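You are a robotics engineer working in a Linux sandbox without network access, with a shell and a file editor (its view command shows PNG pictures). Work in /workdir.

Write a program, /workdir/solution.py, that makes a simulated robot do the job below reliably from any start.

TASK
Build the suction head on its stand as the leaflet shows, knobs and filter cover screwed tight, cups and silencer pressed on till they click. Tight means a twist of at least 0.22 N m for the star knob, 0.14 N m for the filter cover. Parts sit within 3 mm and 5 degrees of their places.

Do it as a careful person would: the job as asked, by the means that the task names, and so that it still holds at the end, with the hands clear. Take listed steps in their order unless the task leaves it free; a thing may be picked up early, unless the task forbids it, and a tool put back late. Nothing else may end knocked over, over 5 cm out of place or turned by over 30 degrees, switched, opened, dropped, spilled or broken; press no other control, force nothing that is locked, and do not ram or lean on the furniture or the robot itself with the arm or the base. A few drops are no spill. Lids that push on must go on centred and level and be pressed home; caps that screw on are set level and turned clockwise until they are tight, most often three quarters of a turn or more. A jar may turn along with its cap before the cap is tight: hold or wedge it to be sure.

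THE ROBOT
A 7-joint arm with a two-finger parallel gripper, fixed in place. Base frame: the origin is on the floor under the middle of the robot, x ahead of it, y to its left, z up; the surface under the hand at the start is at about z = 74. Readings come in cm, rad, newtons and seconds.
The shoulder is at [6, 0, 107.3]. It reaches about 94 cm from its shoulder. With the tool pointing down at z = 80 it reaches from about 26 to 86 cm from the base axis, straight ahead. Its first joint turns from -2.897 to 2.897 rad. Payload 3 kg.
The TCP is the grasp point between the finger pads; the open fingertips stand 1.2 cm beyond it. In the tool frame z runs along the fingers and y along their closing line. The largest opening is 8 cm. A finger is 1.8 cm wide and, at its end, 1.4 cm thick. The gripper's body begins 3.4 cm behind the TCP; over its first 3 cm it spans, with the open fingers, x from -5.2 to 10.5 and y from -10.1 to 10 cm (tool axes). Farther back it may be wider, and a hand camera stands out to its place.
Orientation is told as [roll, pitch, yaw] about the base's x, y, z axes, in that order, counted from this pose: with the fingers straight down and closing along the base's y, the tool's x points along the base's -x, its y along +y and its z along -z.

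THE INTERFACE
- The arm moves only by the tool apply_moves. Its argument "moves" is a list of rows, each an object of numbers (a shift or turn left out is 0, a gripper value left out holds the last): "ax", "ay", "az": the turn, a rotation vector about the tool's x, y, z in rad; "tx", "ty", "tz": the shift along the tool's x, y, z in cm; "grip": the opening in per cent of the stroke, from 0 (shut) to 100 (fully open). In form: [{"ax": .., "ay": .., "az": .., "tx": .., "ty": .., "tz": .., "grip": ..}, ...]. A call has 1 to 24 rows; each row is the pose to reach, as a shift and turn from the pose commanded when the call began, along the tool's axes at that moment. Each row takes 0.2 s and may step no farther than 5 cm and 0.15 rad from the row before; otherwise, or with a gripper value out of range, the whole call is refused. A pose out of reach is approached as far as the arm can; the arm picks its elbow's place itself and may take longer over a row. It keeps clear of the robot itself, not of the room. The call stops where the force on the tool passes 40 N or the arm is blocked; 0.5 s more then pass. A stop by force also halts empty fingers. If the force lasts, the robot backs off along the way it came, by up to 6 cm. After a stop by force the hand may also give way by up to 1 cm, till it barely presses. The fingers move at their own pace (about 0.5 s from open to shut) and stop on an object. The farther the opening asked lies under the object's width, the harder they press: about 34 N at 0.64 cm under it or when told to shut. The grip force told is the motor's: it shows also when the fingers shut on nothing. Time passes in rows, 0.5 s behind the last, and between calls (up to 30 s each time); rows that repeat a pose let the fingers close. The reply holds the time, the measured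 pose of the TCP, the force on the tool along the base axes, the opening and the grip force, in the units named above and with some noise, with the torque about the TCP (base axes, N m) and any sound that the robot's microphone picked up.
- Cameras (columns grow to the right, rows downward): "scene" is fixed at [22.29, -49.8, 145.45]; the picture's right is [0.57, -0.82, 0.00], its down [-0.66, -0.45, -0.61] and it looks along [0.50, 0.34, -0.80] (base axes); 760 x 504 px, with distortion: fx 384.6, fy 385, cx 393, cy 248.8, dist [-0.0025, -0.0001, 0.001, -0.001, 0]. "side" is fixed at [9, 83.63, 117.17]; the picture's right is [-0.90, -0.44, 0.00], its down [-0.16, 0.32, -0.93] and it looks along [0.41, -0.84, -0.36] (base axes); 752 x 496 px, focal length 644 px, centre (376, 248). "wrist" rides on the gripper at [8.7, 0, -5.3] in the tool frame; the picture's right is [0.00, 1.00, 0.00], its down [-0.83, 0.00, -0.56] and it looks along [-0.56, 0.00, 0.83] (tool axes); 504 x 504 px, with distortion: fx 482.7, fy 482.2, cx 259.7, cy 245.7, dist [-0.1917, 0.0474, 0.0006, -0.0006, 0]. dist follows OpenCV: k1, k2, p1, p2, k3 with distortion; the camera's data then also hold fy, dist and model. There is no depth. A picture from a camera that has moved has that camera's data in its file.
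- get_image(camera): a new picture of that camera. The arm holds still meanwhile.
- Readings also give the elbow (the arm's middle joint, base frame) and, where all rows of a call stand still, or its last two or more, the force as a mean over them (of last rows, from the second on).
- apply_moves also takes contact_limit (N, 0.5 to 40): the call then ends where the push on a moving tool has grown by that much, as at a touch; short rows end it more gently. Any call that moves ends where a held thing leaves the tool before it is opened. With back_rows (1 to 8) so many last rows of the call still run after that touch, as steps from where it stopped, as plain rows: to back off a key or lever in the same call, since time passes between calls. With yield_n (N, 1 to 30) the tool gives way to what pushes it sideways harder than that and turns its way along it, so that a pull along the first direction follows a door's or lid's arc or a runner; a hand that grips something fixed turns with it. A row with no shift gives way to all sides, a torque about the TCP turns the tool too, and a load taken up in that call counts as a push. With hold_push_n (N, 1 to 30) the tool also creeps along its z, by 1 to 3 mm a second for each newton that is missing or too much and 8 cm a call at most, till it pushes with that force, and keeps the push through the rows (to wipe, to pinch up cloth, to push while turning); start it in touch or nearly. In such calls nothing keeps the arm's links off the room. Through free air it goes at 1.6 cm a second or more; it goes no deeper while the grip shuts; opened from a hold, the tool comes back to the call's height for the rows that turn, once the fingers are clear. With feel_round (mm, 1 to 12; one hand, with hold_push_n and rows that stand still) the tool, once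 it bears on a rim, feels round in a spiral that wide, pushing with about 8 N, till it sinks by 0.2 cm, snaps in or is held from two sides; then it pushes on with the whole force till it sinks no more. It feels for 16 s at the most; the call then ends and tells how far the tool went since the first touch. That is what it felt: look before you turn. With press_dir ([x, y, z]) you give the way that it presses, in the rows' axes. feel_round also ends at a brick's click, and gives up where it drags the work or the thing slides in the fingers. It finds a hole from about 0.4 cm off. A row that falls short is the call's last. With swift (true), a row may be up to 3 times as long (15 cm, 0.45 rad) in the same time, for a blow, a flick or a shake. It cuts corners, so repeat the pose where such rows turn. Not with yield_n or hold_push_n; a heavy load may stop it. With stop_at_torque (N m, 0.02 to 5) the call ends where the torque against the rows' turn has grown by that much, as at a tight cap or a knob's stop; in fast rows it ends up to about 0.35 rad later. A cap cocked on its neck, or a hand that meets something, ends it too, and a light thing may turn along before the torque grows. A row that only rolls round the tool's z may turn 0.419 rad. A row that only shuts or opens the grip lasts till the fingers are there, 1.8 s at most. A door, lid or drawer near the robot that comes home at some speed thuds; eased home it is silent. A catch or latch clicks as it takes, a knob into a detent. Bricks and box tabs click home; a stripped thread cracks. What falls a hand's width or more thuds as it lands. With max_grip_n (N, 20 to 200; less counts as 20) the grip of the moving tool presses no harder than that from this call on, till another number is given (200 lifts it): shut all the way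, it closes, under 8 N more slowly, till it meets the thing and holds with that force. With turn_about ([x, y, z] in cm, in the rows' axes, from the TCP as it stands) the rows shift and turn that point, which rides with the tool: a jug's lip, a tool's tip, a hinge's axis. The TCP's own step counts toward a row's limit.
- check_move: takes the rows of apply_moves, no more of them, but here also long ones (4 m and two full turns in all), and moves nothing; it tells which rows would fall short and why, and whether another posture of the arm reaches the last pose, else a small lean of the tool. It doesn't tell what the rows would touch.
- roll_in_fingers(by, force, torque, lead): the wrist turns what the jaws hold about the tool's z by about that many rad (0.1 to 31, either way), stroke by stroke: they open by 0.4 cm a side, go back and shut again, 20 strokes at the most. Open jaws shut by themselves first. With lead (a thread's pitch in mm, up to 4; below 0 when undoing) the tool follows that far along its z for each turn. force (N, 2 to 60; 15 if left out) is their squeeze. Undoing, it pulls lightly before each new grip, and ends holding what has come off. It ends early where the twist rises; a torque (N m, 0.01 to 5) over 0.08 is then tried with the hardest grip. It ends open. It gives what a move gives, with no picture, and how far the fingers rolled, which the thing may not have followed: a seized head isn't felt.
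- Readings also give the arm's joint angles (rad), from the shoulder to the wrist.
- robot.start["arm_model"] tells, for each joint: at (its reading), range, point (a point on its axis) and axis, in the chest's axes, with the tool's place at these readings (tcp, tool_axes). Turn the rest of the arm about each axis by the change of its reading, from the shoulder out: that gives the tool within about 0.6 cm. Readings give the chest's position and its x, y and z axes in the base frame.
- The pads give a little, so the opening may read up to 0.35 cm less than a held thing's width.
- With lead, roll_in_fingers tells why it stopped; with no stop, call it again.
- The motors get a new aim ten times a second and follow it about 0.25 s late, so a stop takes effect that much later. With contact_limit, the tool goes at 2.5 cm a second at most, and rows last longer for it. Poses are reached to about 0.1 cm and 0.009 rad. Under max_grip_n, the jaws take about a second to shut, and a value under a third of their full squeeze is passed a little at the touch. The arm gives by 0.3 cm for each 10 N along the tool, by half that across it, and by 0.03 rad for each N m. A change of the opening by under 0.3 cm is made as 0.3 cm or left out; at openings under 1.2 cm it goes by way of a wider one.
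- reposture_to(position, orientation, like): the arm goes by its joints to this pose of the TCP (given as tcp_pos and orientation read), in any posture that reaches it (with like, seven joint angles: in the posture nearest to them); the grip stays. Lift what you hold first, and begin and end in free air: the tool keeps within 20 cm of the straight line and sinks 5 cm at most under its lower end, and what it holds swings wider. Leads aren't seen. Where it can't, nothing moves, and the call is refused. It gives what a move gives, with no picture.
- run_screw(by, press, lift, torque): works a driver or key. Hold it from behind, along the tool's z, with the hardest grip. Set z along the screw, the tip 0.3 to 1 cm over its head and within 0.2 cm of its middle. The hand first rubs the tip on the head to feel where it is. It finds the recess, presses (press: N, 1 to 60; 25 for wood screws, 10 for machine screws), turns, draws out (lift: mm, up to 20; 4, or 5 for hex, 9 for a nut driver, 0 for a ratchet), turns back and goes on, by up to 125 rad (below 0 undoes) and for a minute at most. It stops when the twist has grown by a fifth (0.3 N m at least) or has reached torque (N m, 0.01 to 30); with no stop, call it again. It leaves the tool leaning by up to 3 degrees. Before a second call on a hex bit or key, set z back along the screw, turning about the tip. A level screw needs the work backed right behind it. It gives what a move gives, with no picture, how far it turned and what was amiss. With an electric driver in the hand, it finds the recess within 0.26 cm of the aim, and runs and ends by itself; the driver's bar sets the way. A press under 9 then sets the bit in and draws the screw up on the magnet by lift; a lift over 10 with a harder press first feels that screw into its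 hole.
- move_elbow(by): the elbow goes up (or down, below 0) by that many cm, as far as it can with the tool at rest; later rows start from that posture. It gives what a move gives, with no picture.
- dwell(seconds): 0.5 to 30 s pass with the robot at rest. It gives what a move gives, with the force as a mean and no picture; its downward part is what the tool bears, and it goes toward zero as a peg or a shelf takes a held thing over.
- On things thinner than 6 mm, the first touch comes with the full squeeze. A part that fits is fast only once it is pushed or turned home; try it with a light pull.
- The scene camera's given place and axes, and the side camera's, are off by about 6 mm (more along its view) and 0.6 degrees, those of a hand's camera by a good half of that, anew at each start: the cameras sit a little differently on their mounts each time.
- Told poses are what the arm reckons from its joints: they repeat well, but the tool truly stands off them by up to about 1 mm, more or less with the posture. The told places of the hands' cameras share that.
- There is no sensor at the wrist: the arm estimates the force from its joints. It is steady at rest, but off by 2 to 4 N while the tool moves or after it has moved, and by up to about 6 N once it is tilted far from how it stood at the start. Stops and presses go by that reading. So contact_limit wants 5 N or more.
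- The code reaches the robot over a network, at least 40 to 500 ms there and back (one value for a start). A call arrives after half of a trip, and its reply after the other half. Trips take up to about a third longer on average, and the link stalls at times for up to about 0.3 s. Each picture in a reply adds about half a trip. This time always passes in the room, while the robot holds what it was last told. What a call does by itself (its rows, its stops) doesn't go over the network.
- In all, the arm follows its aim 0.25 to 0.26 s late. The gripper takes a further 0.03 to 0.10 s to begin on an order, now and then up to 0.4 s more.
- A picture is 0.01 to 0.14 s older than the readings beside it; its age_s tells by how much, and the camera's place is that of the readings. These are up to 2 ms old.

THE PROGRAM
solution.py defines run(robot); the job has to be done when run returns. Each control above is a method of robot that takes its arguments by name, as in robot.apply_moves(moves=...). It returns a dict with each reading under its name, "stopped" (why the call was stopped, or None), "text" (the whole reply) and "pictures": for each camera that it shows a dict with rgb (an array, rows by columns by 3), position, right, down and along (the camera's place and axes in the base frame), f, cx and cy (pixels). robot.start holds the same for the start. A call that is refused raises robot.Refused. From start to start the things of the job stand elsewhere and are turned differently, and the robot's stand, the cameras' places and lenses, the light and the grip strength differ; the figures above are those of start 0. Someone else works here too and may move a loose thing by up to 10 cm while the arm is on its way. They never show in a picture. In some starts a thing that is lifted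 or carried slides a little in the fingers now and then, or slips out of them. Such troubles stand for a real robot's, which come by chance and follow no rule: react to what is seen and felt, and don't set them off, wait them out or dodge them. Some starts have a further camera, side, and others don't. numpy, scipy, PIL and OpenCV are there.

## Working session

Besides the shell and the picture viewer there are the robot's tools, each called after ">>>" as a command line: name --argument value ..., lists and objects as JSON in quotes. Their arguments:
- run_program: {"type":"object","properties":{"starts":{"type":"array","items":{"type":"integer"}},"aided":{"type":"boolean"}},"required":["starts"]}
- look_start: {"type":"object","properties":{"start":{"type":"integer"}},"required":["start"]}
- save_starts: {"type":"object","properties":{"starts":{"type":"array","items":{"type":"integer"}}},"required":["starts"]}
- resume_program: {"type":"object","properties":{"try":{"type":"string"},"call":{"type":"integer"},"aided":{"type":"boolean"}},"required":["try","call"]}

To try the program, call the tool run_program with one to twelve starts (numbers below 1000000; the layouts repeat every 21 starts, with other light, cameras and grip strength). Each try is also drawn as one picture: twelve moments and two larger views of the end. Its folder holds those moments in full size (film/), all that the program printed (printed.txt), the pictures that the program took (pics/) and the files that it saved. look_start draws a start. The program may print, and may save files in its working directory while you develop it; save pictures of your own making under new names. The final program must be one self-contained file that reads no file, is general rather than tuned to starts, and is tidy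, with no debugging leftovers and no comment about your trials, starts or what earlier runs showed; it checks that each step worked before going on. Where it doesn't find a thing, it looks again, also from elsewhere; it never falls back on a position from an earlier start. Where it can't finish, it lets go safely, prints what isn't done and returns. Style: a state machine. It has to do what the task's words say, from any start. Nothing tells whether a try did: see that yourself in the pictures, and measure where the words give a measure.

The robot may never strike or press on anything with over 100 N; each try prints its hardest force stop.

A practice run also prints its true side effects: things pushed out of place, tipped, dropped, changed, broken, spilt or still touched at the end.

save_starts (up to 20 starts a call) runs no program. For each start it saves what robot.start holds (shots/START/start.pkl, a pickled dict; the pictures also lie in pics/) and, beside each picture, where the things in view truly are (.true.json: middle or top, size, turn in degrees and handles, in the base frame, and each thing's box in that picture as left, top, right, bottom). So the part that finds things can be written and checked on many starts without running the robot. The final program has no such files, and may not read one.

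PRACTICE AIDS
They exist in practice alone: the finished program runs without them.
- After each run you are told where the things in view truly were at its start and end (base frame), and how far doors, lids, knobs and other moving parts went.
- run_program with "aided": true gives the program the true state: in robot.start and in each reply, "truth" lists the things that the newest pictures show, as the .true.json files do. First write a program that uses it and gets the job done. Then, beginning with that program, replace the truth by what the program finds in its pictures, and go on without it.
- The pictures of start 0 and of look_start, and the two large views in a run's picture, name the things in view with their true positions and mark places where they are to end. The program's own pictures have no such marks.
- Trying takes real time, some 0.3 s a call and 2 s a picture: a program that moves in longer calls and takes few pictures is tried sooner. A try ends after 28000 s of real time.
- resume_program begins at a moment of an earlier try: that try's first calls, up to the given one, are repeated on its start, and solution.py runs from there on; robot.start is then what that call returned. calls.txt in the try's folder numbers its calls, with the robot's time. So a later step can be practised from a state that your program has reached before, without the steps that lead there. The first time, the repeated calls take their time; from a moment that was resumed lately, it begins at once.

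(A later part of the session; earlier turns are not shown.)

```bash
cd /workdir; ls; wc -l src/*.py; cat src/a_base.py src/b_kin.py src/c_models.py
```

```text
build.py
data
pics
runs
shots
solution.py
src
start0
tmp
  255 src/a_base.py
   64 src/b_kin.py
  126 src/c_models.py
  222 src/d_vision.py
  146 src/d_vision2.py
   63 src/e_arm.py
   91 src/f_plan.py
  967 total
import copy
import functools
import itertools

import cv2
import numpy as np
from scipy import ndimage
from scipy.spatial.transform import Rotation

UP = np.array([0.0, 0.0, 1.0])
TOOL_DOWN = np.diag([-1.0, 1.0, -1.0])


# ---------------------------------------------------------------- geometry

def unit(v):
    v = np.asarray(v, float)
    return v / (np.linalg.norm(v, axis=-1, keepdims=True) + 1e-12)


def turn(rotvec):
    return cv2.Rodrigues(np.array(rotvec, float))[0]


def turn_z(angle):
    return turn([0.0, 0.0, angle])


def rotvec_of(R):
    return Rotation.from_matrix(R).as_rotvec()


def heading(angle):
    return np.array([np.cos(angle), np.sin(angle), 0.0])


def bearing(v):
    return np.arctan2(v[1], v[0])


def wrap(angle, period=2 * np.pi):
    return (angle + period / 2) % period - period / 2


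def angle_between(a, b):
    return np.arccos(np.clip(unit(a) @ unit(b), -1.0, 1.0))


def turn_onto(a, b):
    """The shortest rotation that takes direction a to direction b."""
    axis = np.cross(a, b)
    if np.linalg.norm(axis) < 1e-6:
        axis = np.cross(a, np.eye(3)[np.argmin(np.abs(a))])
    return turn(unit(axis) * angle_between(a, b))


class Pose:
    """A rigid transform: rotation R and position p."""

    def __init__(self, R=None, p=(0.0, 0.0, 0.0)):
        self.R = np.eye(3) if R is None else np.array(R, float)
        self.p = np.array(p, float)

    def __matmul__(self, other):
        return Pose(self.R @ other.R, self.R @ other.p + self.p)

    def __call__(self, points):
        return np.asarray(points, float) @ self.R.T + self.p

    @property
    def inv(self):
        return Pose(self.R.T, -self.R.T @ self.p)

    @property
    def axis(self):
        return self.R[:, 2]

    def shifted(self, shift):
        return Pose(self.R, self.p + shift)

    def nudged(self, x):
        """Shifted by x[:3] and turned about its own origin by x[3:], both in the outer frame."""
        return Pose(turn(x[3:6]) @ self.R, self.p + x[:3])

    def turned_about(self, point, R):
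        return Pose(R @ self.R, R @ (self.p - point) + point)


# ---------------------------------------------------------------- solids

class Lathe:
    """A solid of revolution about a vertical line through (x, y); section is its (radius, height) outline."""

    CELL = 0.02
    RIM = 1.0

    def __init__(self, section, x=0.0, y=0.0, outlined=True):
        self.section = np.array(section, float)
        self.centre = np.array([x, y, 0.0])
        self.outlined = outlined
        self.radius = self.section[:, 0].max()
        self.low, self.high = self.section[:, 1].min(), self.section[:, 1].max()
        self.corner = np.array([-self.radius - self.RIM, self.low - self.RIM])
        size = np.array([2 * self.radius, self.high - self.low]) + 2 * self.RIM
        solid = np.zeros((size[::-1] / self.CELL).astype(int) + 1, np.uint8)
        for side in (1, -1):
            outline = (self.section * [side, 1] - self.corner) / self.CELL
            cv2.fillPoly(solid, [np.round(outline).astype(np.int32)], 1)
        outside = cv2.distanceTransform(1 - solid, cv2.DIST_L2, 5)
        self.field = (outside - cv2.distanceTransform(solid, cv2.DIST_L2, 5)) * self.CELL

    def distance(self, points):
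        r = np.hypot(points[..., 0] - self.centre[0], points[..., 1] - self.centre[1])
        h = points[..., 2]
        r_in = np.minimum(r, self.radius + self.RIM - self.CELL)
        h_in = np.clip(h, self.low - self.RIM, self.high + self.RIM - self.CELL)
        column = ((r_in - self.corner[0]) / self.CELL + 0.5).astype(int)
        row = ((h_in - self.corner[1]) / self.CELL + 0.5).astype(int)
        return self.field[row, column] + np.hypot(r - r_in, h - h_in)

    def ring(self, r, h, count):
        a = np.arange(count) * 2 * np.pi / count
        return np.stack([r * np.cos(a), r * np.sin(a), np.full(count, h)], 1) + self.centre

    def edges(self, eye):
        """Points and tangents of the rims and of the flanks as seen from eye."""
        points, tangents = [], []
        eye = eye - self.centre
        for r, h in self.section:
            if r > 0.01:
                ring = self.ring(r, h, 12 + 6 * int(r * 3.1))
                points.append(ring)
                tangents.append(np.cross(UP, ring - self.centre) / r)
        for (r0, h0), (r1, h1) in zip(self.section, self.section[1:]):
            if h1 - h0 > 0.17 and min(r0, r1) > 0.01:
                touch = (r0 + (r1 - r0) / (h1 - h0) * (eye[2] - h0)) / (np.hypot(*eye[:2]) + 1e-9)
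                for side in (1, -1):
                    out = heading(bearing(eye) + side * np.arccos(np.clip(touch, -1, 1)))
                    line = segment(self.centre + r0 * out + h0 * UP, self.centre + r1 * out + h1 * UP)
                    points.append(line[0])
                    tangents.append(line[1] * (abs(touch) < 1))
        return np.vstack(points), np.vstack(tangents)

    def hulls(self):
        """Convex pieces whose union is the outer form."""
        return [np.vstack([self.ring(r0, h0, 20), self.ring(r1, h1, 20)])
                for (r0, h0), (r1, h1) in zip(self.section, self.section[1:]) if h1 > h0]

    def skin(self, step):
        rings = []
        for a, b in zip(self.section, self.section[1:]):
            for r, h in np.linspace(a, b, int(np.linalg.norm(b - a) / step) + 1, endpoint=False):
                rings.append(self.ring(r, h, int(2 * np.pi * r / step) + 1))
        return np.vstack(rings)


class Box:
    """A box along the axes, from corner low to corner high."""

    def __init__(self, low, high, outlined=True):
        self.centre = (np.array(low, float) + high) / 2
        self.half = np.abs(np.array(high, float) - low) / 2
        self.outlined = outlined
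        self.corners = self.centre + self.half * np.array(list(itertools.product((-1, 1), repeat=3)))
        lines = [segment(self.corners[i], self.corners[i | bit], 0.4)
                 for i in range(8) for bit in (1, 2, 4) if not i & bit]
        self.lines = tuple(np.vstack(part) for part in zip(*lines))

    def distance(self, points):
        over = np.abs(points - self.centre) - self.half
        return np.linalg.norm(np.maximum(over, 0), axis=-1) + np.minimum(over.max(-1), 0)

    def edges(self, eye):
        return self.lines

    def hulls(self):
        return [self.corners]

    def skin(self, step):
        ticks = [np.linspace(-h, h, int(np.ceil(2 * h / step)) + 1) for h in self.half]
        grid = np.stack(np.meshgrid(*ticks, indexing="ij"), -1).reshape(-1, 3)
        return grid[(np.abs(grid) > self.half - 1e-6).any(1)] + self.centre


def segment(a, b, step=0.2):
    """Points along a straight line, and its direction at each."""
    a, b = np.array(a, float), np.array(b, float)
    count = max(int(np.linalg.norm(b - a) / step + 0.37), 1)
    return a + np.outer((np.arange(count) + 0.5) / count, b - a), np.tile(unit(b - a), (count, 1))


def rod(r, low, high, x=0.0, y=0.0, bore=0.0, outlined=True):
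    section = [(bore, low), (r, low), (r, high), (bore, high), (bore, low)]
    return Lathe(section, x, y, outlined)


class Shape:
    """A union of solids."""

    SIGHT = np.geomspace(0.06, 14.0, 44)

    def __init__(self, *solids):
        self.solids = solids
        self.round = all(isinstance(solid, Lathe) and not solid.centre.any() for solid in solids)
        self.corners = np.vstack(self.hulls())
        self.middle = (self.corners.min(0) + self.corners.max(0)) / 2
        self.radius = np.linalg.norm(self.corners - self.middle, axis=1).max()

    def distance(self, points):
        return np.min([solid.distance(points) for solid in self.solids], axis=0)

    def hidden(self, points, eye):
        ways = unit(eye - points)
        passing = np.linalg.norm(np.cross(self.middle - points, ways), axis=1) < self.radius
        if passing.any():
            sight = points[passing, None] + ways[passing, None] * self.SIGHT[:, None]
            passing[passing] = self.distance(sight).min(1) < -0.03
        return passing

    def seen_from(self, eye, method):
        """A method's point sets for an eye that is rounded, so that they can be kept for the next time."""
        R = turn_z(bearing(eye)) if self.round else np.eye(3)
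        eye = (eye - self.middle) @ R
        step = 2.0 ** np.floor(np.log2(np.linalg.norm(eye) / 16))
        return [points @ R.T for points in method(*(np.round(eye / step) * step + self.middle))]

    def edges(self, eye):
        """Points and tangents of the edges that can be seen from eye."""
        return self.seen_from(eye, self.find_edges)

    def probes(self, eye):
        """Points that lie just inside the outline as seen from eye, and points just outside it."""
        return self.seen_from(eye, self.find_probes)

    @functools.lru_cache(8000)
    def find_edges(self, *eye):
        found = [solid.edges(np.array(eye)) for solid in self.solids if solid.outlined]
        points, tangents = (np.vstack(part) for part in zip(*found))
        seen = tangents.any(1) & ~self.hidden(points, np.array(eye))
        return points[seen], tangents[seen]

    @functools.lru_cache(8000)
    def find_probes(self, *eye):
        points, tangents = self.find_edges(*eye)
        aside = 0.25 * unit(np.cross(tangents, eye - points))
        points = np.vstack([points + aside, points - aside])
        least = self.distance(points[:, None] + unit(eye - points)[:, None] * np.linspace(-4, 4, 60)[:, None]).min(1)
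        return [chosen[::len(chosen) // 60 + 1] for chosen in (points[least < -0.08], points[least > 0.17])]

    def hulls(self):
        return [hull for solid in self.solids for hull in solid.hulls()]

    def skin(self):
        return np.vstack([solid.skin(0.4) for solid in self.solids])
# ---------------------------------------------------------------- arm model

def tool_axes(yaw, lean=0.0):
    """Tool axes with the camera facing along yaw; a positive lean lifts the camera and tips the fingers toward it."""
    return turn_z(yaw) @ turn([0.0, lean, 0.0]) @ TOOL_DOWN


def yaw_and_lean(R):
    yaw = bearing(np.cross(R[:, 1], UP))
    return yaw, np.arctan2(-R[:, 2] @ heading(yaw), -R[2, 2])


class Kinematics:
    """Forward and inverse kinematics for many poses at once."""

    MARGIN = 0.1

    def __init__(self, start):
        model = start["arm_model"]
        chest = Pose(np.array(start["chest axes"]).T, start["chest position"])
        self.at = np.array(model["at"])
        self.low, self.high = np.array(model["range"]).T
        self.points = chest(model["point"])
        self.axes = unit(np.array(model["axis"]) @ chest.R.T)
        self.tool = chest @ Pose(Rotation.from_matrix(np.array(model["tool_axes"]).T).as_matrix(), model["tcp"])
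        self.shoulder = self.points[0]
        self.cross = np.cross(np.eye(3), self.axes[:, None])

    def forward(self, q):
        """Tool axes and position, and each joint's point and axis."""
        R, p = np.tile(np.eye(3), (len(q), 1, 1)), np.zeros((len(q), 3))
        points, axes = [], []
        for angle, point, axis, K in zip((q - self.at).T, self.points, self.axes, self.cross):
            points.append(R @ point + p)
            axes.append(R @ axis)
            R = R @ (np.eye(3) + np.sin(angle)[:, None, None] * K + (1 - np.cos(angle))[:, None, None] * (K @ K))
            p = points[-1] - R @ point
        return R @ self.tool.R, R @ self.tool.p + p, np.stack(points, 1), np.stack(axes, 1)

    def easy_posture(self, R, p):
        """Elbow up, the arm in one upright plane with the tool."""
        q = np.tile([0.0, 0.3, 0.0, 1.9, 0.0, 0.9, 0.0], (len(p), 1))
        wrist = p - 20.0 * R[:, :, 2] - self.shoulder
        q[:, 0] = np.arctan2(wrist[:, 1], wrist[:, 0])
        yaw = np.arctan2(-R[:, 0, 1], R[:, 1, 1])
        middle = (self.low[6] + self.high[6]) / 2
        q[:, 6] = wrap(q[:, 0] - yaw - middle) + middle
        return q

    def solve(self, R, p, seed=None, steps=40):
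        """Joint angles for these tool poses, and which of them are reached."""
        q = self.easy_posture(R, p) if seed is None else np.array(seed, float)
        for _ in range(steps):
            R_now, p_now, points, axes = self.forward(q)
            error = np.hstack([(p - p_now) / 30.0, Rotation.from_matrix(R @ R_now.transpose(0, 2, 1)).as_rotvec()])
            if np.abs(error).max() < 1e-4:
                break
            J = np.concatenate([np.cross(axes, p_now[:, None] - points) / 30.0, axes], 2)
            room = np.minimum(q - self.low, self.high - q) - self.MARGIN
            free = J * np.clip(room / 0.3, 0.03, 1.0)[:, :, None]
            step = free @ np.linalg.solve(J.transpose(0, 2, 1) @ free + 1e-3 * np.eye(6), error[:, :, None])
            step = step[:, :, 0] / np.maximum(np.abs(step).max(1) / 0.4, 1.0)
            q = np.clip(q + step, self.low + self.MARGIN, self.high - self.MARGIN)
        return q, np.abs(error).max(1) < 2e-3
# ---------------------------------------------------------------- the things of the job

TABLE_HEIGHT = 74.0
STUDS = (-9.5, 9.5)
PLUNGERS = (-6.5, 6.5)
PORT, SPIGOT = -3.5, 2.5
BEAM_TOP = 7.0

PLATE = Box((-5.5, -7.0, 0.0), (5.5, 7.0, 1.0))
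STAND = Shape(
    PLATE,
    rod(2.6, 0.9, 4.0, outlined=False),
    rod(3.2, 3.7, 4.6, outlined=False),
    *[rod(0.62, 0.9, 1.55, x, y, outlined=False) for x in (-4.2, 4.2) for y in (-5.7, 5.7)],
    Box((-2.4, -12.2, 4.5), (2.4, 12.2, BEAM_TOP)),
    *[Box((-2.4, y + side * 1.72, 6.6), (2.4, y + side * 2.3, 7.67)) for y in STUDS for side in (-1, 1)],
    *[rod(0.4, 6.6, 9.32, 0.0, y) for y in STUDS],
    rod(1.2, 6.6, 8.67, 0.0, PORT, bore=0.78),
    rod(1.5, 6.6, 7.79, 0.0, SPIGOT),
    rod(0.5, 7.4, 9.1, 0.0, SPIGOT))


TRAY_TOP = 1.0
TRAYS = (
    Shape(Box((-12.65, -10.0, 0.0), (12.65, 10.0, TRAY_TOP)),
          *[rod(r, 0.9, 1.7, x, y) for x in (-9.5, -3.15, 3.2, 9.55) for y, r in ((6.6, 0.32), (-0.3, 0.47), (-6.7, 0.47))]),
    Shape(Box((-10.65, -6.5, 0.0), (10.65, 6.5, TRAY_TOP)), rod(1.15, 0.9, 2.0, 7.55, 3.35, bore=0.75),
          *[rod(0.4, 0.9, 1.7, x, y) for x, y in ((7.6, -3.5), (0.1, 3.3), (-7.45, 3.3), (-7.45, -3.55))]))


class Kind:
    """A kind of part. Its frame has the origin in the middle of its foot and z up, as it sits in the finished head."""

    def __init__(self, name, count, shape, tint, tilts, band, width, tinted=None, two_way=False):
        self.name, self.count, self.shape = name, count, shape
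        self.tint, self.tinted = tint, tinted or shape
        self.tilts = np.radians(tilts)
        self.band, self.width = band, width
        self.two_way = two_way


def turned(*section):
    return Shape(Lathe(section))


BAR = Box((-8.2, -1.5, 0.0), (8.2, 1.5, 1.0))
PLUNGER = [(0, 0.9), (0.95, 0.9), (0.95, 1.55), (0.5, 1.55), (0.5, 5.2), (0.38, 5.2), (0.38, 6.15), (0, 6.15)]
EJECTOR = Kind("ejector", 1, turned((0, 0), (0.7, 0), (0.7, 1.55), (1.1, 1.55), (1.1, 3.35), (0.4, 3.35), (0.4, 4.17), (0, 4.17)),
               "golden", (0, 90), (1.7, 3.3), 2.2)
FILTER = Kind("filter element", 1, Shape(rod(1.0, 0, 3.0, bore=0.55)), "pale", (0, 90), (0.6, 3.0), 2.0, two_way=True)
SILENCER = Kind("silencer", 1, turned((0.45, 0), (0.9, 0), (0.9, 2.35), (0, 2.35), (0, 1.0), (0.45, 1.0), (0.45, 0)),
                "green", (0, 90, 180), (0.3, 2.3), 1.8)
COVER = Kind("filter cover", 1, turned((1.55, 0), (2.0, 0), (2.0, 1.15), (1.84, 1.15), (1.84, 4.25), (0, 4.25), (0, 4.0), (1.55, 4.0), (1.55, 0)),
             "smoky", (0, 93, 180), (1.4, 4.2), 3.7)
ARM = Kind("cross arm", 2, Shape(BAR, rod(0.5, 1.0, 1.01), *[Lathe(PLUNGER, x) for x in PLUNGERS]),
           "blue", (0, 100), (2.0, 5.2), 1.0, tinted=Shape(BAR))
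KNOB = Kind("star knob", 2, turned((0, 0), (0.88, 0), (0.88, 1.6), (1.64, 1.6), (1.64, 2.45), (0, 2.45)),
            "dark", (0, 65, 180), (1.6, 2.45), 3.4)
SPRING = Kind("spring", 4, turned((0.6, 0), *[(0.73, h) for h in np.linspace(0, 2.6, 17)], (0.6, 2.6), (0.6, 0)),
              "wiry", (0, 90), (0.3, 2.6), 1.5, tinted=Shape(rod(0.8, 0, 2.6)), two_way=True)
COLLAR = Kind("collar", 4, Shape(rod(1.07, 0, 1.0, bore=0.6)), "golden", (0, 45, 90), (0.0, 1.0), 2.15, two_way=True)
CUP = Kind("cup", 4, turned((0, 0), (0.8, 0), (0.8, 1.0), (1.79, 1.5), (1.05, 2.0), (2.0, 2.68), (0.3, 2.68), (0.3, 2.3), (0, 2.3)),
           "orange", (0, 62, 180), (1.3, 2.7), 4.0)
KINDS = (ARM, CUP, SILENCER, EJECTOR, COLLAR, COVER, KNOB, FILTER, SPRING)


class Thing:
    """A shape at a pose."""

    def __init__(self, shape, pose):
        self.shape, self.pose = shape, pose

    @property
    def middle(self):
        return self.pose(self.shape.middle)

    def at(self, pose):
        moved = copy.copy(self)
        moved.pose = pose
        return moved

    def distance(self, points):
        return self.shape.distance(self.pose.inv(points))

    def hides(self, points, eye):
        return self.shape.hidden(self.pose.inv(points), self.pose.inv(eye))

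    def edges(self, eye):
        points, tangents = self.shape.edges(self.pose.inv(eye))
        return self.pose(points), tangents @ self.pose.R.T

    def skin(self):
        return self.pose(self.shape.skin)


class Part(Thing):
    """One of the parts to be fitted."""

    def __init__(self, kind, pose):
        super().__init__(kind.shape, pose)
        self.kind = kind

    def probes(self, eye):
        return [self.pose(points) for points in self.kind.tinted.probes(self.pose.inv(eye))]


# ---------------------------------------------------------------- the hand

FULL_OPENING = 8.0
LENS = np.array([8.7, 0.0, -5.3])
SIGHT_LINE = unit([-0.56, 0.0, 0.83])
HAND_BODY = Shape(
    Box((-2.4, -10.4, -7.0), (2.4, 10.4, -3.1)),
    Box((-3.4, -10.6, -16.0), (3.4, 10.6, -5.5)),
    Box((-4.8, -4.8, -21.0), (4.8, 4.8, -9.8)),
    Box((-5.5, -2.0, -9.0), (0.0, 2.0, -4.2)),
    Box((7.2, -1.9, -8.8), (11.3, 1.9, -4.6)),
    Box((0.0, -1.0, -11.0), (8.0, 1.0, -6.6)))


@functools.lru_cache(200)
def fingers(opening):
    """The two fingers at that opening, in the tool frame."""
    steps = ((0.9, 1.4, -0.8, 1.2), (1.0, 2.0, -1.9, -0.8), (1.1, 2.7, -3.6, -1.9))
    return Shape(*[Box((-half, side * opening / 2, back), (half, side * (opening / 2 + thick), front))
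                   for side in (-1, 1) for half, thick, back, front in steps])
```

```bash
cd /workdir; cat src/d_vision.py src/d_vision2.py
```

```text
# ---------------------------------------------------------------- pictures

HUES = {"blue": (205, 232, 0.42), "orange": (3, 29, 0.5), "golden": (33, 63, 0.24), "green": (95, 170, 0.27)}


def within(x, low, high, soft):
    """1 where x lies between low and high, falling to 0 over soft."""
    return np.clip(np.minimum(x - low, high - x) / soft + 0.5, 0.0, 1.0)


def sample(image, uv, method=cv2.INTER_LINEAR):
    """The image at pixels uv, an array of any shape by 2."""
    flat = uv.reshape(-1, 2).astype(np.float32)
    padded = np.resize(flat, (-(-len(flat) // 256) or 1, 256, 2))
    values = cv2.remap(image, padded, None, method)
    return values.reshape(-1, *image.shape[2:])[:len(flat)].reshape(*uv.shape[:-1], *image.shape[2:])


def lattice(reach, step):
    """Offsets in a plane within reach of the origin, the nearest first."""
    ticks = np.arange(-int(reach / step), int(reach / step) + 1) * step
    offsets = np.stack(np.meshgrid(ticks, ticks), -1).reshape(-1, 2)
    lengths = np.linalg.norm(offsets, axis=1)
    return offsets[np.argsort(lengths, kind="stable")[:(lengths <= reach).sum()]]


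class View:
    """A picture and the camera that took it."""

    def __init__(self, picture, mount=Pose(), white=None, hand=None):
        axes = np.stack([picture["right"], picture["down"], picture["along"]], 1)
        self.told = Pose(Rotation.from_matrix(axes).as_matrix(), picture["position"])
        self.pose = self.told @ mount
        self.focal = np.array([picture["f"], picture.get("fy", picture["f"])])
        self.middle = np.array([picture["cx"], picture["cy"]])
        self.lens = np.array(picture.get("dist", np.zeros(5)), float)
        self.rgb = np.asarray(picture["rgb"], np.float32)
        self.size = np.array(self.rgb.shape[1::-1])
        self.white = np.median(self.rgb, (0, 1)) if white is None else white
        self.tints = {}
        self.open = cv2.erode(1 - self.cover([hand] if hand else []), np.ones((7, 7)), borderValue=0)

    def cover(self, things):
        """A mask of the pixels that the things take up."""
        mask = np.zeros(self.rgb.shape[:2], np.uint8)
        for thing in things:
            for hull in thing.shape.hulls():
                cv2.fillConvexPoly(mask, cv2.convexHull(self.pixels(thing.pose(hull)).astype(np.int32)), 1)
        return mask

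    def without(self, things):
        """The same view, blind to what lies on or behind the things."""
        rest = copy.copy(self)
        rest.open = self.open & (1 - self.cover(things))
        return rest

    def hsv(self):
        return cv2.split(cv2.cvtColor(cv2.GaussianBlur(self.rgb, (0, 0), 0.7) / self.white, cv2.COLOR_RGB2HSV))

    def slopes(self):
        tone = np.sqrt(self.rgb / self.white + 0.03) * 256
        return cv2.Scharr(tone, -1, 1, 0) / 32, cv2.Scharr(tone, -1, 0, 1) / 32

    def grain(self):
        """Cosine and sine of twice the edges' direction, scaled from 0 on plain ground to 1 on a clear edge."""
        du, dv = self.slopes
        double = np.dstack([(du * du - dv * dv).mean(2), (2 * du * dv).mean(2)])
        double = cv2.GaussianBlur(double, (0, 0), 0.7)
        return double / (np.linalg.norm(double, axis=2, keepdims=True) + 12.0)

    def tint(self, name):
        """How well each pixel suits a kind of surface, from 0 to 1."""
        if name not in self.tints:
            hue, saturation, value = self.hsv
            grey = within(saturation, -1, 0.2, 0.1)
            if name == "dark":
                found = grey * within(value, -1, 0.68, 0.15)
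            elif name == "pale":
                found = grey * (0.6 * within(value, 0.62, 9, 0.2) + 0.4 * within(value, 1.35, 9, 0.2))
            elif name == "smoky":
                found = within(hue, 180, 225, 15) * within(saturation, 0.13, 0.45, 0.06)
                found = np.maximum(found, grey * within(value, -1, 0.36, 0.1))
            elif name == "wiry":
                detail = cv2.GaussianBlur(np.abs(value - cv2.GaussianBlur(value, (0, 0), 1.6)), (0, 0), 1.3)
                found = grey * within(detail, 0.028, 9, 0.025)
            else:
                low, high, least = HUES[name]
                found = within(hue, low, high, 6) * within(saturation, least, 9, 0.15)
            self.tints[name] = found.astype(np.float32)
        return self.tints[name]

    def pixels(self, points):
        local = self.pose.inv(points)
        x, y = np.moveaxis(np.clip(local[..., :2] / np.maximum(local[..., 2:], 0.1), -1.5, 1.5), -1, 0)
        k1, k2, p1, p2, k3 = self.lens
        r2 = x * x + y * y
        gain = 1 + r2 * (k1 + r2 * (k2 + r2 * k3))
        bent = [x * gain + 2 * p1 * x * y + p2 * (r2 + 2 * x * x), y * gain + 2 * p2 * x * y + p1 * (r2 + 2 * y * y)]
        return np.stack(bent, -1) * self.focal + self.middle

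    def shows(self, points, blockers=()):
        """Which points are in the picture, and behind neither the fingers nor the blockers."""
        seen = sample(self.open, self.pixels(points), cv2.INTER_NEAREST) > 0
        for blocker in blockers:
            if seen.any():
                seen[seen] = ~blocker.hides(points[seen], self.pose.p)
        return seen

    def point_at(self, uv, height):
        """Where the sight line through a pixel is at that height."""
        flat = cv2.undistortPoints((np.reshape(uv, (1, 1, 2)) - self.middle) / self.focal, np.eye(3), self.lens)
        ray = self.pose.R @ np.append(flat, 1.0)
        return self.pose.p + ray * (height - self.pose.p[2]) / min(ray[2], -0.05)

    def outline(self, points, tangents):
        """The pixels of edge points, and the edges' normals in the picture."""
        uv = self.pixels(points)
        return uv, unit(self.pixels(points + 0.01 * tangents) - uv)[..., ::-1] * [1, -1]

    def agreement(self, uv, normals):
        """How well the picture's edges run along the given ones, from -1 to 1."""
        grain = sample(self.grain, uv)
        nu, nv = normals[..., 0], normals[..., 1]
        return grain[..., 0] * (nu * nu - nv * nv) + grain[..., 1] * 2 * nu * nv

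    def best_shift(self, uv, normals, reach):
        """The shift in pixels, within reach, that lays these edges on the picture's."""
        shifts = lattice(reach, 1.5)
        few = slice(None, None, len(uv) // 200 + 1)
        return shifts[self.agreement(uv[few] + shifts[:, None], normals[few]).sum(1).argmax()]

    def nearest_edges(self, uv, normals, reach):
        """How many pixels along each normal the picture's edge lies, and how clear it is."""
        steps = np.arange(-reach - 0.5, reach + 0.51, 0.5)
        du, dv = (sample(slope, uv[:, None] + normals[:, None] * steps[:, None], cv2.INTER_CUBIC)
                  for slope in self.slopes)
        nu, nv = normals[:, 0, None, None], normals[:, 1, None, None]
        across, along = np.linalg.norm(du * nu + dv * nv, axis=2), np.linalg.norm(du * nv - dv * nu, axis=2)
        middle = across[:, 1:-1]
        peak = (middle >= across[:, :-2]) & (middle > across[:, 2:]) & (middle > np.maximum(2 * along[:, 1:-1], 3))
        merit = peak * np.sqrt(np.minimum(middle, 30)) * np.exp(-(steps[1:-1] / reach) ** 2)
        rows, best = np.arange(len(uv)), merit.argmax(1)
        a, b, c = (across[rows, best + i] for i in range(3))
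        found = merit[rows, best] > 0
        return found * (steps[best + 1] + 0.25 * (a - c) / np.minimum(a - 2 * b + c, -1e-6)), found * np.minimum(b / 15, 1)

    def edge_gaps(self, thing, reach, blockers=()):
        """A thing's edge points; per point the picture's edge in pixels from it, its weight, and pixels per cm moved."""
        points, tangents = thing.edges(self.pose.p)
        seen = self.shows(points, blockers)
        points, (uv, normals) = points[seen], self.outline(points[seen], tangents[seen])
        shift, near = (self.best_shift(uv, normals, reach), 4) if reach > 6 else (np.zeros(2), reach)
        gaps, clear = self.nearest_edges(uv + shift, normals, near)
        weights = clear / (1 + (4 * gaps / near) ** 2)
        rates = ((self.pixels(points[:, None] + 0.01 * np.eye(3)) - uv[:, None]) * normals[:, None]).sum(2) / 0.01
        return points, gaps + normals @ shift, weights / (1 + weights.sum() / 60), rates


def fit(thing, views, spread, reaches, blockers=(), axes=np.eye(3)):
    """The thing moved onto its edges in the views; spread is how far it may be off, in cm and rad along axes."""
    basis = np.kron(np.eye(2), axes)
    stiffness = basis @ np.diag(1 / np.square(spread)) @ basis.T
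    middle = thing.pose(thing.shape.middle)
    x, moved = np.zeros(6), thing
    for reach in reaches:
        H, g = stiffness.copy(), -stiffness @ x
        for view in views:
            points, gaps, weights, rates = view.edge_gaps(moved, reach, blockers)
            J = np.hstack([rates, np.cross(points - middle - x[:3], rates)])
            H += J.T @ (weights[:, None] * J)
            g += J.T @ (weights * gaps)
        x += np.linalg.solve(H, g)
        moved = thing.at(thing.pose.turned_about(middle, turn(x[3:])).shifted(x[:3]))
    return moved


def calibrate(stand, views):
    """The stand, and the wrist camera's offset from its told place, that fit the stand's edges in all views."""
    stiffness = np.diag(1 / np.square([2.0, 2.0, 1.0, 1e-4, 1e-4, 0.1] + [0.3, 0.3, 0.6] + [0.007] * 3))
    x, moved = np.zeros(12), stand
    for reach in (40, 24, 16, 10, 8, 4, 3, 3, 2, 2, 1.5):
        H, g = stiffness.copy(), -stiffness @ x
        for view in views:
            points, gaps, weights, rates = view.edge_gaps(moved, reach)
            own = rates @ view.pose.R
            J = np.hstack([rates, np.cross(points - moved.pose.p, rates), -own, -np.cross(view.pose.inv(points), own)])
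            H += J.T @ (weights[:, None] * J)
            g += J.T @ (weights * gaps)
        x += np.linalg.solve(H, g)
        moved, mount = stand.at(stand.pose.nudged(x[:6])), Pose().nudged(x[6:])
        for view in views:
            view.pose = view.told @ mount
    return moved, mount


def blobs(mask, least=4):
    """The middles of the mask's patches, largest first."""
    _, _, stats, middles = cv2.connectedComponentsWithStats(mask.astype(np.uint8))
    return [middles[i] for i in 1 + np.argsort(-stats[1:, 4]) if stats[i, 4] >= least]


def stand_guess(view):
    """The best match for the stand round any brass spot in the picture: (score, pose)."""
    hue, saturation, value = view.hsv
    points, tangents = STAND.edges(np.array([0.0, 0.0, 200.0]))
    top = points[:, 2] > BEAM_TOP - 0.2
    points, tangents = points[top] - [0.0, SPIGOT, 0.0], tangents[top]
    turns = np.array([turn_z(a) for a in np.arange(0, 2 * np.pi, 0.035)]).transpose(0, 2, 1)
    best = (0.0, Pose())
    for spot in blobs((hue > 30) & (hue < 65) & (saturation > 0.3) & (value > 0.4))[:60]:
        foot = view.point_at(spot, TABLE_HEIGHT + 8.0) - 8.0 * UP
        if 25 < np.hypot(*foot[:2]) < 90:
            uv, normals = view.outline(foot + points @ turns, tangents @ turns)
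            for shift in itertools.product((-2, 0, 2), repeat=2):
                scores = view.agreement(uv + shift, normals).mean(1)
                if scores.max() > best[0]:
                    R = turns[scores.argmax()].T
                    best = (scores.max(), Pose(R, view.point_at(spot + shift, TABLE_HEIGHT + 8.0) - R @ [0, SPIGOT, 8.0]))
    return best
# ---------------------------------------------------------------- finding things

def likeness(part, views, shifts=np.zeros((1, 3)), blockers=(), terms=False):
    """How much the views look like the part when it is shifted by each of shifts, from 0 to 1."""
    total, weights = np.zeros((3, len(shifts))), 0.0
    for view in views:
        points, tangents = part.edges(view.pose.p)
        few = slice(None, None, len(points) // 100 + 1)
        points, tangents, (inner, outer) = points[few], tangents[few], part.probes(view.pose.p)
        on_edge, inside, outside = (view.shows(group, blockers) for group in (points, inner, outer))
        if on_edge.mean() > 0.3 and inside.any() and outside.any():
            slide = (view.pixels(part.middle + shifts) - view.pixels(part.middle))[:, None]
            uv, normals = view.outline(points[on_edge], tangents[on_edge])
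            tint, weight = view.tint(part.kind.tint), on_edge.mean() ** 2
            total += weight * np.array([view.agreement(uv + slide, normals).mean(1),
                                        sample(tint, view.pixels(inner[inside]) + slide).mean(1),
                                        sample(tint, view.pixels(outer[outside]) + slide).mean(1)])
            weights += weight
    edges, inside, outside = total / (weights + 0.1)
    if terms:
        return edges[0], inside[0], outside[0], weights
    return np.sqrt(np.maximum(edges, 0) * np.maximum(inside - 0.6 * outside, 0))


def resting(kind, R, spot, level):
    """A part turned by R, with its middle over spot and its lowest point at that level."""
    middle = R @ kind.shape.middle
    return Part(kind, Pose(R, [spot[0] - middle[0], spot[1] - middle[1], level - (kind.shape.corners @ R[2]).min()]))


def attitudes(kind):
    """The ways in which a kind of part comes to rest."""
    for tilt in kind.tilts:
        period = np.pi if tilt == 0 or kind.two_way and tilt > 1.5 else 2 * np.pi
        step = 0.09 if not kind.shape.round else period if abs(np.sin(tilt)) < 0.01 else np.pi / 8
        for yaw in np.arange(0, period - 0.01, step):
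            yield turn_z(yaw) @ turn([tilt, 0.0, 0.0])


def best_views(views, point, count):
    """The views that show the surroundings of a point best."""
    around = point + np.pad(lattice(1.6, 0.8), ((0, 0), (0, 1)))
    merits = np.array([view.shows(around).mean() ** 2 / np.linalg.norm(view.pose.p - point) for view in views])
    return [views[i] for i in np.argsort(-merits)[:count] if merits[i] > 0]


def match(kind, views, spot, levels, reach=1.3):
    """The part of that kind near spot that the views show best, and its likeness."""
    shifts, nudges = (np.pad(lattice(*grid), ((0, 0), (0, 1))) for grid in ((reach, 0.22), (0.25, 0.08)))
    tried = []
    for R, level in itertools.product(attitudes(kind), levels):
        part = resting(kind, R, spot, level)
        scores = likeness(part, views, shifts)
        tried.append((scores.max(), part.at(part.pose.shifted(shifts[scores.argmax()]))))
    finals = []
    for _, part in sorted(tried, key=lambda pair: -pair[0])[:4]:
        part = part.at(part.pose.shifted(nudges[likeness(part, views, nudges).argmax()]))
        if not kind.shape.round or abs(part.pose.axis[2]) < 0.99:
            fitted = fit(part, views, [0.3, 0.3, 0.1, 0.15, 0.15, 0.15], (4, 3, 3, 2))
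            part = max(part, fitted, key=lambda option: likeness(option, views)[0])
        finals.append((likeness(part, views)[0] + 0.03 * (part.pose.axis[2] > 0.99), part))
    return max(finals, key=lambda pair: pair[0])


class Plan:
    """A map of the table's surroundings as seen from above, in the stand's axes."""

    CELL = 0.4

    def __init__(self, frame):
        self.frame = frame
        x, y = np.meshgrid(np.arange(-32, 50, self.CELL), np.arange(-70, 70, self.CELL), indexing="ij")
        self.points = frame(np.stack([x, y, 0 * x], -1))
        self.corner = np.array([x[0, 0], y[0, 0]])

    def mean(self, views, image_of, height):
        """The mean over the views of an image at each cell, lifted to that height; 0 where nothing is seen."""
        points, total, count = self.points + height * UP, 0.0, 1e-6
        for view in views:
            uv = view.pixels(points)
            seen = sample(view.open, uv, cv2.INTER_NEAREST)
            total, count = total + seen * sample(image_of(view), uv), count + seen
        return (total / count).astype(np.float32)

    def at(self, cells, points):
        """The values of a map at these points."""
        index = (self.frame.inv(points)[..., :2] - self.corner) / self.CELL
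        return sample(cells.astype(np.float32), index[..., ::-1], cv2.INTER_NEAREST)


def find_trays(plan, views):
    dark = plan.mean(views, lambda view: view.tint("dark"), TRAY_TOP)
    offsets = np.moveaxis(np.mgrid[-48:49, -48:49], 0, -1) * plan.CELL
    trays = []
    for shape in TRAYS:
        best = (0.5, None)
        for yaw in np.arange(0, np.pi, 0.05):
            outside = (np.abs(offsets @ turn_z(yaw)[:2, :2]) - shape.solids[0].half[:2]).max(-1)
            body, border = (outside < 0) & (outside > -2.5), (outside > 0.2) & (outside < 1.8)
            scores = cv2.filter2D(dark, -1, body / body.sum() - border / border.sum(), borderType=cv2.BORDER_CONSTANT)
            if scores.max() > best[0]:
                best = (scores.max(), Pose(plan.frame.R @ turn_z(yaw), plan.points.reshape(-1, 3)[scores.argmax()]))
        if best[1]:
            near = best_views(views, best[1].p, 5)
            board = fit(Thing(Shape(shape.solids[0]), best[1]), near, [1, 1, 0.02, 1e-4, 1e-4, 0.1], (10, 5, 3, 2))
            options = [Thing(shape, board.pose @ Pose(turn_z(yaw))) for yaw in (0.0, np.pi)]
            trays.append(max(options, key=lambda tray: sum(view.agreement(*view.outline(*tray.edges(view.pose.p))).mean()
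                                                           for view in near)))
    return trays


def find_table(plan, views, trays):
    """The cells of the table's top: the rectangle along the stand's axes that plain grey fills round the stand."""
    plain = plan.mean(views, lambda view: within(view.hsv[2], 0.72, 9, 0.1) * within(view.hsv[1], -1, 0.1, 0.05), 0.0)
    return plain


def overlap(a, b):
    return min(a.distance(b.middle), b.distance(a.middle), np.linalg.norm(a.middle - b.middle) - 0.9) < 0.3


def candidates(kind, plan, views, allowed, levels_at):
    """Scored parts of a kind wherever its tint and some edges show in the views."""
    blur = 3.5 if kind is ARM else 0.8

    def clue(view):
        tint = view.tint(kind.tint)
        return tint * np.linalg.norm(view.grain, axis=2) if kind.tint in ("dark", "pale", "smoky") else tint

    clues = cv2.GaussianBlur(plan.mean(views, clue, 1.0 + 0.3 * kind.shape.middle[2]) * allowed, (0, 0), 0.8 / plan.CELL)
    found = []
    for _ in range(kind.count + 12):
        if clues.max() < 0.06:
            break
        spot = plan.points.reshape(-1, 3)[clues.argmax()]
        if kind is ARM:
            labels = cv2.connectedComponents((clues > 0.6 * clues.max()).astype(np.uint8))[1]
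            patch = labels == labels.flat[clues.argmax()]
            spot = plan.points[patch].mean(0)
            clues[cv2.dilate(patch.astype(np.uint8), np.ones((7, 7))) > 0] = 0
        clues[np.linalg.norm(plan.points - spot, axis=2) < 2.0] = 0
        score, part = match(kind, best_views(views, spot + UP, 4), spot, levels_at(spot))
        found.append((score, part))
        if score > 0.45:
            clues[part.distance(plan.points + UP) < 1.0] = 0
    return found
```

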